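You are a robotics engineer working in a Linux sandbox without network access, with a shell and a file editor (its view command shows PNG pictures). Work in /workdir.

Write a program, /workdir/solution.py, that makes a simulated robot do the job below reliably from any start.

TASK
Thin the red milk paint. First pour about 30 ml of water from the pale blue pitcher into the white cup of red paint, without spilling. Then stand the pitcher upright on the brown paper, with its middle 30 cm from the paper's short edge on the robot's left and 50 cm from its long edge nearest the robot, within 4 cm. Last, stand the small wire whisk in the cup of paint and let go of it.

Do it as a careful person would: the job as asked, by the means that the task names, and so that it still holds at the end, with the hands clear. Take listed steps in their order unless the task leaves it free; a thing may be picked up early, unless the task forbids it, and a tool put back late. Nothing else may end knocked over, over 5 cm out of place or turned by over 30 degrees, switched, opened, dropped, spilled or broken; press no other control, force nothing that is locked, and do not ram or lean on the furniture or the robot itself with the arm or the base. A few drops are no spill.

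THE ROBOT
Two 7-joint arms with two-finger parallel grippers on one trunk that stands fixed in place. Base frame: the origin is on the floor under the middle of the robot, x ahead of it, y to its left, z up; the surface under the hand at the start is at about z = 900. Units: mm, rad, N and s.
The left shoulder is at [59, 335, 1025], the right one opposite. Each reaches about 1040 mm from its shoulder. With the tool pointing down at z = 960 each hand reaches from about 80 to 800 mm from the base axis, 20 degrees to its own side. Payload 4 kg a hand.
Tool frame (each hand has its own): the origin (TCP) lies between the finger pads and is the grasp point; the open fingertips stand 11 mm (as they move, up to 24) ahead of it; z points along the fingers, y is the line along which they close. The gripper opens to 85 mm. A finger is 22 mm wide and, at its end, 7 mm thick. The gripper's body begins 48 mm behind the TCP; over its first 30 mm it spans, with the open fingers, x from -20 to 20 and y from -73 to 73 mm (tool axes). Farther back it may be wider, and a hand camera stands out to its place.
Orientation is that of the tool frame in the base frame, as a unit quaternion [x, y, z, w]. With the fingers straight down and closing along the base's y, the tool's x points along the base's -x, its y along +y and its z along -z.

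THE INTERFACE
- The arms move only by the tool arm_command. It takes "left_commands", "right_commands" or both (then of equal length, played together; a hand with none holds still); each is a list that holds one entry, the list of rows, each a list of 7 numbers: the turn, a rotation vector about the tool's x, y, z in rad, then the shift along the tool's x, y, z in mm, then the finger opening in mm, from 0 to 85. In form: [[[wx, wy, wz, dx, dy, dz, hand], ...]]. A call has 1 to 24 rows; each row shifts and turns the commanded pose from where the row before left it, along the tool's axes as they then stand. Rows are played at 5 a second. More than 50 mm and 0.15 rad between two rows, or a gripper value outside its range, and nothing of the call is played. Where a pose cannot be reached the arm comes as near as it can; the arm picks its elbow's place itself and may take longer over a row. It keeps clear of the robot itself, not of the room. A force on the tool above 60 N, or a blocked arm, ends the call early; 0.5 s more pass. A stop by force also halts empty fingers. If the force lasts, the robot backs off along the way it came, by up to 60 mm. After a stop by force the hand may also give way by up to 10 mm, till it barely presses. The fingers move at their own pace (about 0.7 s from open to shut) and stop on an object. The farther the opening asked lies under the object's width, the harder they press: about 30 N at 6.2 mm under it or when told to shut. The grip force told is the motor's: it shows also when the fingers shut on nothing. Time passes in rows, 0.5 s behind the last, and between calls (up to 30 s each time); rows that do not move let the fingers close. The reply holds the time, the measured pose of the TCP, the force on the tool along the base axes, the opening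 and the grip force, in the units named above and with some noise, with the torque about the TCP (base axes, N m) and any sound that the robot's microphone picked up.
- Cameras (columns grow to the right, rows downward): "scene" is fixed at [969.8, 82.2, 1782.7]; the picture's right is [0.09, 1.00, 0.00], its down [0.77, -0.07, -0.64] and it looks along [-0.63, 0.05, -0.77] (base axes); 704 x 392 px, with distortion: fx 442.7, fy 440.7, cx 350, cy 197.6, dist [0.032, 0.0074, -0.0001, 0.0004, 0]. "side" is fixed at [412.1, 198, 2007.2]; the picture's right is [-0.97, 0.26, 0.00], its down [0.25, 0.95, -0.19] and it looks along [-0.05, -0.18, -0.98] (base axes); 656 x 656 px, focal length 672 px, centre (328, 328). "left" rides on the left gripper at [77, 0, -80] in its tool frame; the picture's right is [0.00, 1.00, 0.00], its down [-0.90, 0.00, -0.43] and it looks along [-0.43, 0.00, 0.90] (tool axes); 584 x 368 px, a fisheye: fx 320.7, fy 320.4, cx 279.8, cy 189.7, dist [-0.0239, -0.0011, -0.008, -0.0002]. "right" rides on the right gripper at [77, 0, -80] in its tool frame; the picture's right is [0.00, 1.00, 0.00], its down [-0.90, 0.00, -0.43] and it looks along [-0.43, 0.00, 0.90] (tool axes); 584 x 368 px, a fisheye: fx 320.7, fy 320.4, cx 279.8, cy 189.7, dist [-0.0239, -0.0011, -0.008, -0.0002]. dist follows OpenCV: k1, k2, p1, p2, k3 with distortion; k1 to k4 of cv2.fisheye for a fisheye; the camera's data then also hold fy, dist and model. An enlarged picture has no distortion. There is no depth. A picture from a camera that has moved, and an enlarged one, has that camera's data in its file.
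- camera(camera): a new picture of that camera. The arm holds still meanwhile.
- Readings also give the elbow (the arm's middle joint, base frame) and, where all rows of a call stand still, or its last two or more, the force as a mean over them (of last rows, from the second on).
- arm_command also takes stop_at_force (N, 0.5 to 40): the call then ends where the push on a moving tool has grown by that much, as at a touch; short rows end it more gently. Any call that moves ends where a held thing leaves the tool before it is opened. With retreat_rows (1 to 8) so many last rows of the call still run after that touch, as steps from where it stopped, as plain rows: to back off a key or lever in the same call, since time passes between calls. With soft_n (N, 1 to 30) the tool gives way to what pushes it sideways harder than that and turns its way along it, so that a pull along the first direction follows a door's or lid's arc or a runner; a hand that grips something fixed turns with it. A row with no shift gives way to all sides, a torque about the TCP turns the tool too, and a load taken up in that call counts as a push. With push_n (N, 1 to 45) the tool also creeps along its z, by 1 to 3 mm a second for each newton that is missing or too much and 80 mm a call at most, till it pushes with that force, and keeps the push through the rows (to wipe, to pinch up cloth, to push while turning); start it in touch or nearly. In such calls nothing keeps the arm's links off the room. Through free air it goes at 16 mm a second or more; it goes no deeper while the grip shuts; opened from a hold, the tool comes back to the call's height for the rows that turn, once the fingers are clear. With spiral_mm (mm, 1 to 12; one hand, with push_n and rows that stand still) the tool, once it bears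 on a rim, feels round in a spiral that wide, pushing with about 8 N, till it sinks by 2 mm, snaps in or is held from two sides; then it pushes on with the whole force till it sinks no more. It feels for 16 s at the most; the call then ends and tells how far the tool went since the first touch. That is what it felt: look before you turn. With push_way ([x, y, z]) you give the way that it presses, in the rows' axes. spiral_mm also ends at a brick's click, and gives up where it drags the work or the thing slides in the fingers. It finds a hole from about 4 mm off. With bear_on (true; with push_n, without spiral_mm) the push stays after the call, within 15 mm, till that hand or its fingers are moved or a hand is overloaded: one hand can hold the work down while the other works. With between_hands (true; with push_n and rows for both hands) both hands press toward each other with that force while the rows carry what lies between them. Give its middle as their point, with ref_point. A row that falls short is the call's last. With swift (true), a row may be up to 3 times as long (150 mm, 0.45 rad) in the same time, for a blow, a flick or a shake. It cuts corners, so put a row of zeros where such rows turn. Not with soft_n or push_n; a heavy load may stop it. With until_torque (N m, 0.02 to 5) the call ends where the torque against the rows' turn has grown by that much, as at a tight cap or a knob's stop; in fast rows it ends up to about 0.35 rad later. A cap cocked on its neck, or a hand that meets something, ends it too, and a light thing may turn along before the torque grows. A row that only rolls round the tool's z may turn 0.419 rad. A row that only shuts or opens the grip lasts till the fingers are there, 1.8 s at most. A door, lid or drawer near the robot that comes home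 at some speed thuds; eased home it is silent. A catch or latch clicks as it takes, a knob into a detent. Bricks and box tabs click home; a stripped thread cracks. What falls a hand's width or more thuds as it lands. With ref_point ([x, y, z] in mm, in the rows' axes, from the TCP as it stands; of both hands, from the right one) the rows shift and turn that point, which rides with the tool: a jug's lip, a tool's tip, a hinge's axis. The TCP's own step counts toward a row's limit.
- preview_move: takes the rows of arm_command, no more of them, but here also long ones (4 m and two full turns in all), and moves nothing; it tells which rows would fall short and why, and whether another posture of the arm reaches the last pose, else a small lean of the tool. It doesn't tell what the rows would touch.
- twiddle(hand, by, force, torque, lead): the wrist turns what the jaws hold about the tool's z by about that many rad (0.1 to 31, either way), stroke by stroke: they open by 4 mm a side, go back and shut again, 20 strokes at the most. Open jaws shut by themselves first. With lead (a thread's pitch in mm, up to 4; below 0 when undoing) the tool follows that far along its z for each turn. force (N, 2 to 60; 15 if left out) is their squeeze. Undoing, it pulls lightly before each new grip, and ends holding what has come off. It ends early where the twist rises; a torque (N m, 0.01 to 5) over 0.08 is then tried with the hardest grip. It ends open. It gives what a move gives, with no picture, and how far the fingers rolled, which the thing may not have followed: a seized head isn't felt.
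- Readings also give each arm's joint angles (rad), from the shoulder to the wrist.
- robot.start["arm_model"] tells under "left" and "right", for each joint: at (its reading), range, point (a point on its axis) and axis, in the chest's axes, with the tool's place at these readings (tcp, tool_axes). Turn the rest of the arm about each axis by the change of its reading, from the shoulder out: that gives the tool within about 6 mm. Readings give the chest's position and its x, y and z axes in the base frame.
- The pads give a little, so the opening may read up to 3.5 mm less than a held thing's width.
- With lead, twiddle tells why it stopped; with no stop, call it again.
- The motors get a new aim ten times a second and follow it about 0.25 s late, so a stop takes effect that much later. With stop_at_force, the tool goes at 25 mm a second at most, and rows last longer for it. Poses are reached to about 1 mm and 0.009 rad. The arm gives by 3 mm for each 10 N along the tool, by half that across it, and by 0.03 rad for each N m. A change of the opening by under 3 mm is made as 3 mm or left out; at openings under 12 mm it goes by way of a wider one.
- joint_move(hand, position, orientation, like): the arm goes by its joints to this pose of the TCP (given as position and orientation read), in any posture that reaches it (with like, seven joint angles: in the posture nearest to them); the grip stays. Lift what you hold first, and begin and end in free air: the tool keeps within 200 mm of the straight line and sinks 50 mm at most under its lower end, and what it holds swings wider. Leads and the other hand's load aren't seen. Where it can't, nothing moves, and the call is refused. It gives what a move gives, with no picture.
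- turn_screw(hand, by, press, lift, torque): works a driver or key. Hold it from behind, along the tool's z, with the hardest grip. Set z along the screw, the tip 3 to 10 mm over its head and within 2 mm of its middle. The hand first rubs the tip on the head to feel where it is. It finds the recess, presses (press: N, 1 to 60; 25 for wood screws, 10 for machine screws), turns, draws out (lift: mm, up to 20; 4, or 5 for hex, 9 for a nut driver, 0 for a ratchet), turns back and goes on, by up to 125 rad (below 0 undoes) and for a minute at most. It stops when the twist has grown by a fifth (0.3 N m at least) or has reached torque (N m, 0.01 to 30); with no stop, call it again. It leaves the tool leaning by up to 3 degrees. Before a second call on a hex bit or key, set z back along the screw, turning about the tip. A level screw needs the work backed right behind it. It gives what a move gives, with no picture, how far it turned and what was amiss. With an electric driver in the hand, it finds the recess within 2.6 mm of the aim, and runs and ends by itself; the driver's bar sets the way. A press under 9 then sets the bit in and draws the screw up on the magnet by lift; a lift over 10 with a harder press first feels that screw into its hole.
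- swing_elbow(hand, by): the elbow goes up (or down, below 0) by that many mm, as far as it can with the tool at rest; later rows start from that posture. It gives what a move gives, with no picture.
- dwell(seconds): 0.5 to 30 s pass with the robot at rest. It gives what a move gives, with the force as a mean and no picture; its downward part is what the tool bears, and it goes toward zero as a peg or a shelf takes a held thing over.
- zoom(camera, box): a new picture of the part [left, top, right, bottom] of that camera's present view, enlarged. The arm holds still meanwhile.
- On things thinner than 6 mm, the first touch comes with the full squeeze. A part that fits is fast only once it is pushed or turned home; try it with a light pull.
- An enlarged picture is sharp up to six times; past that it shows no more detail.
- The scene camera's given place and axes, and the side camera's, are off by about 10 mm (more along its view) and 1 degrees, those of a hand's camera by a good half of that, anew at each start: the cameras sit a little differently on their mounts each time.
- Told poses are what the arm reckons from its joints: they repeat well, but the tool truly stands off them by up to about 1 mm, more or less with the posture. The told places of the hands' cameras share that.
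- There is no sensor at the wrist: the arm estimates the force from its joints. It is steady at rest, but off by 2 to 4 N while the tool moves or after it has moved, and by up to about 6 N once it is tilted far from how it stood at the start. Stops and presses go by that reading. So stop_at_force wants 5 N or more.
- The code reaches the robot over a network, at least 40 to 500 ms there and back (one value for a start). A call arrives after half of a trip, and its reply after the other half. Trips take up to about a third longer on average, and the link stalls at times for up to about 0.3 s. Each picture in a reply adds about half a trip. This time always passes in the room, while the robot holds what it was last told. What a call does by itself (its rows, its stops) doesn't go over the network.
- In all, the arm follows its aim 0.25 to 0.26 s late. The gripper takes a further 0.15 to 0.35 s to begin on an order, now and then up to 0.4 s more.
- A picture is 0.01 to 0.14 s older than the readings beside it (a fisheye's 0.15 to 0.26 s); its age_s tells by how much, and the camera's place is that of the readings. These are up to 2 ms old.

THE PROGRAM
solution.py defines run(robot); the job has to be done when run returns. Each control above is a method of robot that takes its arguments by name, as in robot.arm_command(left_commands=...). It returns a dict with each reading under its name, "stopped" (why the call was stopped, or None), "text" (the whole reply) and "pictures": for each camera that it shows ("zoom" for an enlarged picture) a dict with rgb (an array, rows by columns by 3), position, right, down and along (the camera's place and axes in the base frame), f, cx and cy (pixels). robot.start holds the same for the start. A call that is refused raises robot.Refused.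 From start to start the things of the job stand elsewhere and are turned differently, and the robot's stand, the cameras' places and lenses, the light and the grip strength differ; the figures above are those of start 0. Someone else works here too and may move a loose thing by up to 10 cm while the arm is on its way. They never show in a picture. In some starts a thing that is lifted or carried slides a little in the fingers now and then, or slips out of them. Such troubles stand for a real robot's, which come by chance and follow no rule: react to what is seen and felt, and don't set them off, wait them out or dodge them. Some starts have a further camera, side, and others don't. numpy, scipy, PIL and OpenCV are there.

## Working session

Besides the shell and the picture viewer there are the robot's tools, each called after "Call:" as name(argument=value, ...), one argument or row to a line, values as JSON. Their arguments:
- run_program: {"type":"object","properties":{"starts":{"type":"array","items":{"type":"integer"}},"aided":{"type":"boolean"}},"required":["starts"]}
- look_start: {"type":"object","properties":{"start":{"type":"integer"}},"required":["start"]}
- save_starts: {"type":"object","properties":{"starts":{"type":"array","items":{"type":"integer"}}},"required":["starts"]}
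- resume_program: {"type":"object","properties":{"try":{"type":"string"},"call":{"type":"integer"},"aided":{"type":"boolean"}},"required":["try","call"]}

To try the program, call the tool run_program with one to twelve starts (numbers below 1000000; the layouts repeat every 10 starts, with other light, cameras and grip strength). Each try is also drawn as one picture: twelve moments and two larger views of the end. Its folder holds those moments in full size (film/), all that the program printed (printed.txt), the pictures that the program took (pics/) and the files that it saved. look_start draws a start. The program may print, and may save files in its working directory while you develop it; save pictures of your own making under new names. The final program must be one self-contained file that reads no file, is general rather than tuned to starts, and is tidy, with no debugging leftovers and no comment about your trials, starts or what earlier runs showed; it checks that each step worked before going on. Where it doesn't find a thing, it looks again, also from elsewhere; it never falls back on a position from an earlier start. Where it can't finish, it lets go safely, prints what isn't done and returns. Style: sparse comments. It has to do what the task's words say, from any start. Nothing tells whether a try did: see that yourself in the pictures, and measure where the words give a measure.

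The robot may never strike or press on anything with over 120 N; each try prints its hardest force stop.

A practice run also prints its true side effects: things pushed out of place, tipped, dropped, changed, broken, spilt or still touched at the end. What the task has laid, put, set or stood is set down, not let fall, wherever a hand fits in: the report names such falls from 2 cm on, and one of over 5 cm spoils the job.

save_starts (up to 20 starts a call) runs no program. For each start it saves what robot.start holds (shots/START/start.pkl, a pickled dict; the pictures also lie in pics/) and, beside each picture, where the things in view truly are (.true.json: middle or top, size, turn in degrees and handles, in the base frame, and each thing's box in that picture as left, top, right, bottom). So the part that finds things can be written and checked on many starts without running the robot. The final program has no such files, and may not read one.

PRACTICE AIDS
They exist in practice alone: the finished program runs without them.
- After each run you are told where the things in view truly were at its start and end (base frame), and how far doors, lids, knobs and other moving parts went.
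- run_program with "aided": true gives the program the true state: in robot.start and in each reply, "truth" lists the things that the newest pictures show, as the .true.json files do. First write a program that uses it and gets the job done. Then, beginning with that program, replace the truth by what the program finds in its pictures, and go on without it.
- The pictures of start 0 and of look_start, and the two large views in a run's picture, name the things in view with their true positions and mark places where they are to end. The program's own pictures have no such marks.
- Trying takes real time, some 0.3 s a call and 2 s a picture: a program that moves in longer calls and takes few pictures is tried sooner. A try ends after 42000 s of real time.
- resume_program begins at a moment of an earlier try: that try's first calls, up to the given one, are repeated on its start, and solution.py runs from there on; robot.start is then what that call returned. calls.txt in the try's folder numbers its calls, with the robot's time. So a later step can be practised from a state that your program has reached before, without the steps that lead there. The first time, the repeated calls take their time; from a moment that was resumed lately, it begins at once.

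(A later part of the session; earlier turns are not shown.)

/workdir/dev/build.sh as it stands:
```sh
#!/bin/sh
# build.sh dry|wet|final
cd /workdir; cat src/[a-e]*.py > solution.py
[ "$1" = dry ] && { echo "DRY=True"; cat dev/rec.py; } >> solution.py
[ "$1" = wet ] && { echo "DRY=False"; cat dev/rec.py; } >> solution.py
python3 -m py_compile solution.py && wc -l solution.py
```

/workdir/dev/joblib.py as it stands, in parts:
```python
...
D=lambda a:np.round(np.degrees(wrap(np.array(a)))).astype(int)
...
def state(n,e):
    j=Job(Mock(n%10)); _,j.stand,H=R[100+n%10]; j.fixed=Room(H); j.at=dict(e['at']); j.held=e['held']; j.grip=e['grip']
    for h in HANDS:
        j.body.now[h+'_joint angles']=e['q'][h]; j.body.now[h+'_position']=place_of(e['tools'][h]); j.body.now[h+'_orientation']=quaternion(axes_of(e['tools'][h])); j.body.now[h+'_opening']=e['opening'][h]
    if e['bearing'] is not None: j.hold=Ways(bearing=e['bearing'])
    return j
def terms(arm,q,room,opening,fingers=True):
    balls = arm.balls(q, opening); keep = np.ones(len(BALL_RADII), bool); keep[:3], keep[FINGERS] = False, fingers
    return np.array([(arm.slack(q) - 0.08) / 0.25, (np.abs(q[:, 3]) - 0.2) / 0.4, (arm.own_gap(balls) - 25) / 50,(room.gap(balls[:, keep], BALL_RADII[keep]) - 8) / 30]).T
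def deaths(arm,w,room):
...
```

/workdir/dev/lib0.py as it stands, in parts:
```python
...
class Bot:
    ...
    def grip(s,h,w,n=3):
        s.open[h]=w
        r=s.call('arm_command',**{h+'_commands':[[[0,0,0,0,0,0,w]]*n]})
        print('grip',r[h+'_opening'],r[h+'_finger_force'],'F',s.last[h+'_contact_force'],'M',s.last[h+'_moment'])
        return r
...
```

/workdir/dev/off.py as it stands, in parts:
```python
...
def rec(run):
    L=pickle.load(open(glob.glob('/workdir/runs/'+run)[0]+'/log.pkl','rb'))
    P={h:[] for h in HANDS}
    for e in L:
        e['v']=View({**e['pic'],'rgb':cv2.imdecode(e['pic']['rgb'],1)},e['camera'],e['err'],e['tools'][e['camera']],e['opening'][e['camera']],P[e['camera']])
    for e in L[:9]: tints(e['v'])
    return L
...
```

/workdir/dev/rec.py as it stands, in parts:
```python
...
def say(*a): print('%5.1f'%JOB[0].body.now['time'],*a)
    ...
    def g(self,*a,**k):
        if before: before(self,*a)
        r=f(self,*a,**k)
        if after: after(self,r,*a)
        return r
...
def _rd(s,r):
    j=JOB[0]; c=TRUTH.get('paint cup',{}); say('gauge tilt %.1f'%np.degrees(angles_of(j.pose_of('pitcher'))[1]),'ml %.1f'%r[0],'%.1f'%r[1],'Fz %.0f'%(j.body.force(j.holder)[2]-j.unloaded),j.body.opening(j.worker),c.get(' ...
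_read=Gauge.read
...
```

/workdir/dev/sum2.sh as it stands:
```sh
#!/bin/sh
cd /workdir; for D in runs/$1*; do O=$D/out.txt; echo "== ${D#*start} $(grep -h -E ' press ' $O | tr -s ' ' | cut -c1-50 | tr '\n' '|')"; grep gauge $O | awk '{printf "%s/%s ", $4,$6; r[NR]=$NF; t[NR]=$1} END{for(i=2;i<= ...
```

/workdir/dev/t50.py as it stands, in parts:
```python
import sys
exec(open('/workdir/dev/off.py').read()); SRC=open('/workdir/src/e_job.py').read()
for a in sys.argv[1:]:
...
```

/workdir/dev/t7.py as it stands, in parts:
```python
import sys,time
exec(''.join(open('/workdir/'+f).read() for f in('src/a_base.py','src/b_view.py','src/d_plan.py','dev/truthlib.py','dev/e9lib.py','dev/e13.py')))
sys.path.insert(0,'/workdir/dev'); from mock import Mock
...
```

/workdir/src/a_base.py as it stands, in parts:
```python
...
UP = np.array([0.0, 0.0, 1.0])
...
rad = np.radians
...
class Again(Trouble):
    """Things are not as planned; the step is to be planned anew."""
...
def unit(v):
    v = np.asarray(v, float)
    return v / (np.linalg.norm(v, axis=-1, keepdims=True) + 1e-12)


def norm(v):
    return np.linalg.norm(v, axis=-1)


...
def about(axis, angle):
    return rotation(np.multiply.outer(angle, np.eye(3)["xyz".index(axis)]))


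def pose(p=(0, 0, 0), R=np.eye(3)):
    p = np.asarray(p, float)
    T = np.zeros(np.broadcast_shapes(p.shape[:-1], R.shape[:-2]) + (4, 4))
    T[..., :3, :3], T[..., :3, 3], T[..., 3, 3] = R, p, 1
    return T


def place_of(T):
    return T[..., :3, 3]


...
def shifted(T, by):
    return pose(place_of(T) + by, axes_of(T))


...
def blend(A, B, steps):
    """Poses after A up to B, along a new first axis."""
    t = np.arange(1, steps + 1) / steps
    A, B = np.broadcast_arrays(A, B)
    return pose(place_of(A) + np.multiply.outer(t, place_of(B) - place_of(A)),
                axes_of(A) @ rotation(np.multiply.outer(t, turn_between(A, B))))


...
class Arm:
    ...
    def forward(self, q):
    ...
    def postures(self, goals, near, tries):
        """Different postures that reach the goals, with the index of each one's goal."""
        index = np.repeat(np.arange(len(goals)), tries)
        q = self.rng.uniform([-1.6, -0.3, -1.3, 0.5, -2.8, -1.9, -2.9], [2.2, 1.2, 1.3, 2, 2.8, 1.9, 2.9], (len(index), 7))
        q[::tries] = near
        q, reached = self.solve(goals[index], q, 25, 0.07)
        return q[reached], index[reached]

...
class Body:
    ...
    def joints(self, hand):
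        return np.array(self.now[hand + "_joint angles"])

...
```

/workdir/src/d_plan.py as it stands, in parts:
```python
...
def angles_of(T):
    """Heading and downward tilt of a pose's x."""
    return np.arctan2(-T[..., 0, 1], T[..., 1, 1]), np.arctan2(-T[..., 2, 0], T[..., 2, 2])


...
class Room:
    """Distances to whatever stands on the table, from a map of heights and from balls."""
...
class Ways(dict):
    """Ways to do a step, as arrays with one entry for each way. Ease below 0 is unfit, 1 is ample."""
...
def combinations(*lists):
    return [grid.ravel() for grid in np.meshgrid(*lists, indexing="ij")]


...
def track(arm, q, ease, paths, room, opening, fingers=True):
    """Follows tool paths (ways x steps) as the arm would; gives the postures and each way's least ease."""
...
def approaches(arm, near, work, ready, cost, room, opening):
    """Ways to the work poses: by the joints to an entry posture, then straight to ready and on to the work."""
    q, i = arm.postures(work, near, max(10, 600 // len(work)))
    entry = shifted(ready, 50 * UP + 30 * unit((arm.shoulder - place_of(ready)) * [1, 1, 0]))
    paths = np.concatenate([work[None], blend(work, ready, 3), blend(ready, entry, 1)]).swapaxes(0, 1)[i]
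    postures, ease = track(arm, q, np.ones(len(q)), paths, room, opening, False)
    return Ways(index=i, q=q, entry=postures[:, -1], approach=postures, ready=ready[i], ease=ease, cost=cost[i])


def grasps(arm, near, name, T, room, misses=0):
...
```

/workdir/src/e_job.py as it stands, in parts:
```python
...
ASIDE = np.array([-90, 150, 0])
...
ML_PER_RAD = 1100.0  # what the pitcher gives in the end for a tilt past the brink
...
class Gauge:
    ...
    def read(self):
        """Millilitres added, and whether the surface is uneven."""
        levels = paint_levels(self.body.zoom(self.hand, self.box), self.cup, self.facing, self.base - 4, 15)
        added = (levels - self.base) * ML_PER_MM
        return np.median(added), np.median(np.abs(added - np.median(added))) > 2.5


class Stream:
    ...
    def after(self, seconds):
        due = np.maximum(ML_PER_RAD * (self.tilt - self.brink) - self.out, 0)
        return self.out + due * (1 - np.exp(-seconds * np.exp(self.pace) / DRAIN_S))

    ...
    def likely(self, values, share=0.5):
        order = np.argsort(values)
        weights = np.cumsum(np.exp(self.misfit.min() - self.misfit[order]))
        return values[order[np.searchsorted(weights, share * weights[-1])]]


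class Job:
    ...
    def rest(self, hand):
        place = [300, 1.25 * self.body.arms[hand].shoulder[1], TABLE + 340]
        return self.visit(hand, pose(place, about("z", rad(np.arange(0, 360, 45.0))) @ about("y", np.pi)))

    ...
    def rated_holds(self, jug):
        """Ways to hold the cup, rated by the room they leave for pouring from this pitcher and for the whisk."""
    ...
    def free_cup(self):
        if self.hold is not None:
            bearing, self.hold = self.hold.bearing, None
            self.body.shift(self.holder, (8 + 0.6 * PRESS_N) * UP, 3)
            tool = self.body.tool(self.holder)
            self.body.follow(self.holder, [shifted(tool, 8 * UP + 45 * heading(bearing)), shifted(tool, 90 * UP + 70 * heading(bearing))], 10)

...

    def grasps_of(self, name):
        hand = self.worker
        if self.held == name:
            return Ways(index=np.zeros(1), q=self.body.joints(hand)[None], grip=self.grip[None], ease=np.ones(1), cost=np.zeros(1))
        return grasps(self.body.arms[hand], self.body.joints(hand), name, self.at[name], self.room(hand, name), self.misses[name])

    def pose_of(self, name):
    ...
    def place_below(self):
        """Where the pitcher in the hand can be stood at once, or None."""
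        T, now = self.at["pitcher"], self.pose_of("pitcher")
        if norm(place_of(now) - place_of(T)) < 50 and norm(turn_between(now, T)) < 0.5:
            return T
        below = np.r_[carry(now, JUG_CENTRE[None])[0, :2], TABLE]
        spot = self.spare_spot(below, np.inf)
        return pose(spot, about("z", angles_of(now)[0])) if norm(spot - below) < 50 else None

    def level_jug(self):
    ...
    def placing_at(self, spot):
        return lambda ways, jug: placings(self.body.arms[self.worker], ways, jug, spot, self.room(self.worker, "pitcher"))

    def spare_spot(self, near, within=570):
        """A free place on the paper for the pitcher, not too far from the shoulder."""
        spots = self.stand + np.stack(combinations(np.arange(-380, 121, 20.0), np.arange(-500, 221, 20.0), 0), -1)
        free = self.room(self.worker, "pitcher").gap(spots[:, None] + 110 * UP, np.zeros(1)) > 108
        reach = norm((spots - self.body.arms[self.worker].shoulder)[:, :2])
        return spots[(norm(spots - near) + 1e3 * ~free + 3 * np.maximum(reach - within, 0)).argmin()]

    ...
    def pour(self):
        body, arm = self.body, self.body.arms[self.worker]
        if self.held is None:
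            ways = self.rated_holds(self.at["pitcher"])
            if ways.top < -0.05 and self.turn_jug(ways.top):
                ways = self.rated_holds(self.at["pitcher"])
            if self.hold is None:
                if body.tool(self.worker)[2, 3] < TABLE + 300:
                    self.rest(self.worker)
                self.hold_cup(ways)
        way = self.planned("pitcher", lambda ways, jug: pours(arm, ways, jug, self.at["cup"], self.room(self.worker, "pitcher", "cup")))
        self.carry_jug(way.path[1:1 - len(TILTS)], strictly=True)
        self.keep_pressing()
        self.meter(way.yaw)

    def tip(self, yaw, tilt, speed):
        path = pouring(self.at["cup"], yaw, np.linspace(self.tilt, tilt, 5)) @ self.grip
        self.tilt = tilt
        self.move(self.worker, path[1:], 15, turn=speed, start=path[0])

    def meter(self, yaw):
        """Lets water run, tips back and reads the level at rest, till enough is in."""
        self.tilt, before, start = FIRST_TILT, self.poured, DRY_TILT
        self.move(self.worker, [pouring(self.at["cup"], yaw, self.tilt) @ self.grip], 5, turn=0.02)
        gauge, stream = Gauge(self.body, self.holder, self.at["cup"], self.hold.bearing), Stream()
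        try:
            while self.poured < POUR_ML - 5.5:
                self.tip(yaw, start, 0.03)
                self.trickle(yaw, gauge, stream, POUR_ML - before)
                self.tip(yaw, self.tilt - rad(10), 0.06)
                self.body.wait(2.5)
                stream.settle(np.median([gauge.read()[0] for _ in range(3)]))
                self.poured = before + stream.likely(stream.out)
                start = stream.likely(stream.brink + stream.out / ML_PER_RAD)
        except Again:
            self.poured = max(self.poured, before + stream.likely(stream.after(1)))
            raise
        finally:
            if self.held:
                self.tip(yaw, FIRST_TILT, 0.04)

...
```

```bash
cd /workdir; python3 - <<'E'
p='src/e_job.py'; s=open(p).read()
def rep(a,b):
    global s
    assert a in s,a; s=s.replace(a,b)
rep('''                self.tip(yaw, self.tilt - rad(10), 0.06)
''','''                reached = self.tilt
                self.tip(yaw, reached - rad(10), 0.06)
''')
rep('start = stream.likely(stream.brink + stream.out / ML_PER_RAD)','start = min(reached, stream.likely(stream.brink + stream.out / ML_PER_RAD, 0.1))')
open(p,'w').write(s)
E
python3 dev/t50.py; echo; python3 dev/t50.py "min(0.9 * beat, 1.4)=>1.0";  echo; python3 dev/t50.py "min(0.9 * beat, 1.4)=>1.0" "ML_AHEAD = 14=>ML_AHEAD = 20"
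```

```text
0.06 0 [24.5 26.  29.2 32.3 35.4] out25-35 0.00 out20-40 0.00 awake 6.2 pics 18 pours 1.01
0.15 0 [25.  26.5 29.9 34.1 41.6] out25-35 0.05 out20-40 0.01 awake 6.4 pics 16 pours 1.03
0.3 0 [24.7 26.6 30.2 36.2 41.9] out25-35 0.05 out20-40 0.01 awake 7.1 pics 14 pours 1.05
0.5 0 [24.2 26.4 31.1 39.2 57.3] out25-35 0.13 out20-40 0.04 awake 8.7 pics 13 pours 1.05
0.06 1 [21.8 26.  30.3 40.9 46.3] out25-35 0.15 out20-40 0.07 awake 7.7 pics 20 pours 1.13
0.15 1 [24.6 26.  31.  40.6 60.4] out25-35 0.19 out20-40 0.07 awake 8.0 pics 17 pours 1.15
0.3 1 [25.  26.4 32.3 46.6 50.5] out25-35 0.27 out20-40 0.17 awake 8.7 pics 14 pours 1.12
0.5 1 [24.6 26.3 32.7 46.9 63.2] out25-35 0.33 out20-40 0.17 awake 11.2 pics 14 pours 1.17
0.06 2 [24.9 25.8 29.2 32.7 46. ] out25-35 0.01 out20-40 0.01 awake 18.0 pics 25 pours 1.67
0.15 2 [23.1 26.5 29.4 32.6 48.4] out25-35 0.03 out20-40 0.01 awake 19.2 pics 21 pours 1.75
0.3 2 [23.8 26.2 30.1 34.9 48. ] out25-35 0.05 out20-40 0.03 awake 21.9 pics 18 pours 1.75
0.5 2 [23.8 26.7 30.7 39.1 52.1] out25-35 0.12 out20-40 0.05 awake 27.0 pics 17 pours 1.77

0.06 0 [24.5 26.  29.2 33.9 37.8] out25-35 0.01 out20-40 0.00 awake 5.9 pics 17 pours 1.01
0.15 0 [24.3 26.  29.9 34.4 36.8] out25-35 0.01 out20-40 0.00 awake 6.4 pics 17 pours 1.01
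0.3 0 [23.8 26.5 30.  36.1 41.5] out25-35 0.07 out20-40 0.01 awake 7.9 pics 16 pours 1.03
0.5 0 [24.2 27.1 30.8 37.8 40.6] out25-35 0.10 out20-40 0.03 awake 9.6 pics 16 pours 1.01
0.06 1 [22.6 25.5 30.6 38.7 46.2] out25-35 0.15 out20-40 0.03 awake 8.0 pics 19 pours 1.19
0.15 1 [25.  26.4 31.2 42.7 51.1] out25-35 0.21 out20-40 0.09 awake 7.9 pics 18 pours 1.12
0.3 1 [24.4 25.7 31.9 42.8 46.5] out25-35 0.23 out20-40 0.08 awake 9.8 pics 17 pours 1.15
0.5 1 [23.8 27.  33.2 43.4 52.7] out25-35 0.31 out20-40 0.11 awake 12.4 pics 17 pours 1.19
0.06 2 [25.1 26.5 29.5 32.7 37.3] out25-35 0.01 out20-40 0.00 awake 17.0 pics 23 pours 1.69
0.15 2 [24.1 27.  29.4 32.8 34.1] out25-35 0.00 out20-40 0.00 awake 19.5 pics 22 pours 1.72
0.3 2 [25.5 26.2 30.  34.9 42.9] out25-35 0.01 out20-40 0.01 awake 22.9 pics 20 pours 1.67
0.5 2 [24.5 26.4 30.3 37.2 43.5] out25-35 0.07 out20-40 0.02 awake 29.1 pics 19 pours 1.74

0.06 0 [25.1 26.2 29.5 34.  43.5] out25-35 0.01 out20-40 0.01 awake 5.2 pics 17 pours 1.01
0.15 0 [24.7 27.3 30.1 34.9 43.1] out25-35 0.03 out20-40 0.01 awake 6.2 pics 16 pours 1.03
0.3 0 [25.  26.6 30.8 38.1 41.3] out25-35 0.12 out20-40 0.02 awake 7.4 pics 16 pours 1.03
0.5 0 [24.8 26.3 32.8 42.5 50.9] out25-35 0.22 out20-40 0.11 awake 9.4 pics 15 pours 1.03
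0.06 1 [23.3 26.1 31.5 40.4 44.9] out25-35 0.20 out20-40 0.08 awake 6.8 pics 18 pours 1.15
0.15 1 [24.9 26.2 31.9 43.3 73.2] out25-35 0.20 out20-40 0.10 awake 7.9 pics 17 pours 1.17
0.3 1 [24.7 26.5 32.9 46.5 50.2] out25-35 0.31 out20-40 0.14 awake 9.7 pics 17 pours 1.19
0.5 1 [22.9 26.2 33.4 45.1 56.9] out25-35 0.39 out20-40 0.19 awake 12.0 pics 16 pours 1.19
0.06 2 [24.2 26.5 29.7 33.5 39.1] out25-35 0.01 out20-40 0.00 awake 15.2 pics 21 pours 1.65
0.15 2 [23.7 26.3 29.7 34.1 45.6] out25-35 0.03 out20-40 0.01 awake 18.5 pics 21 pours 1.73
0.3 2 [24.8 26.  31.  36.1 39.7] out25-35 0.06 out20-40 0.00 awake 22.2 pics 19 pours 1.73
0.5 2 [24.4 26.  31.6 37.9 43.2] out25-35 0.15 out20-40 0.03 awake 28.1 pics 19 pours 1.69
```

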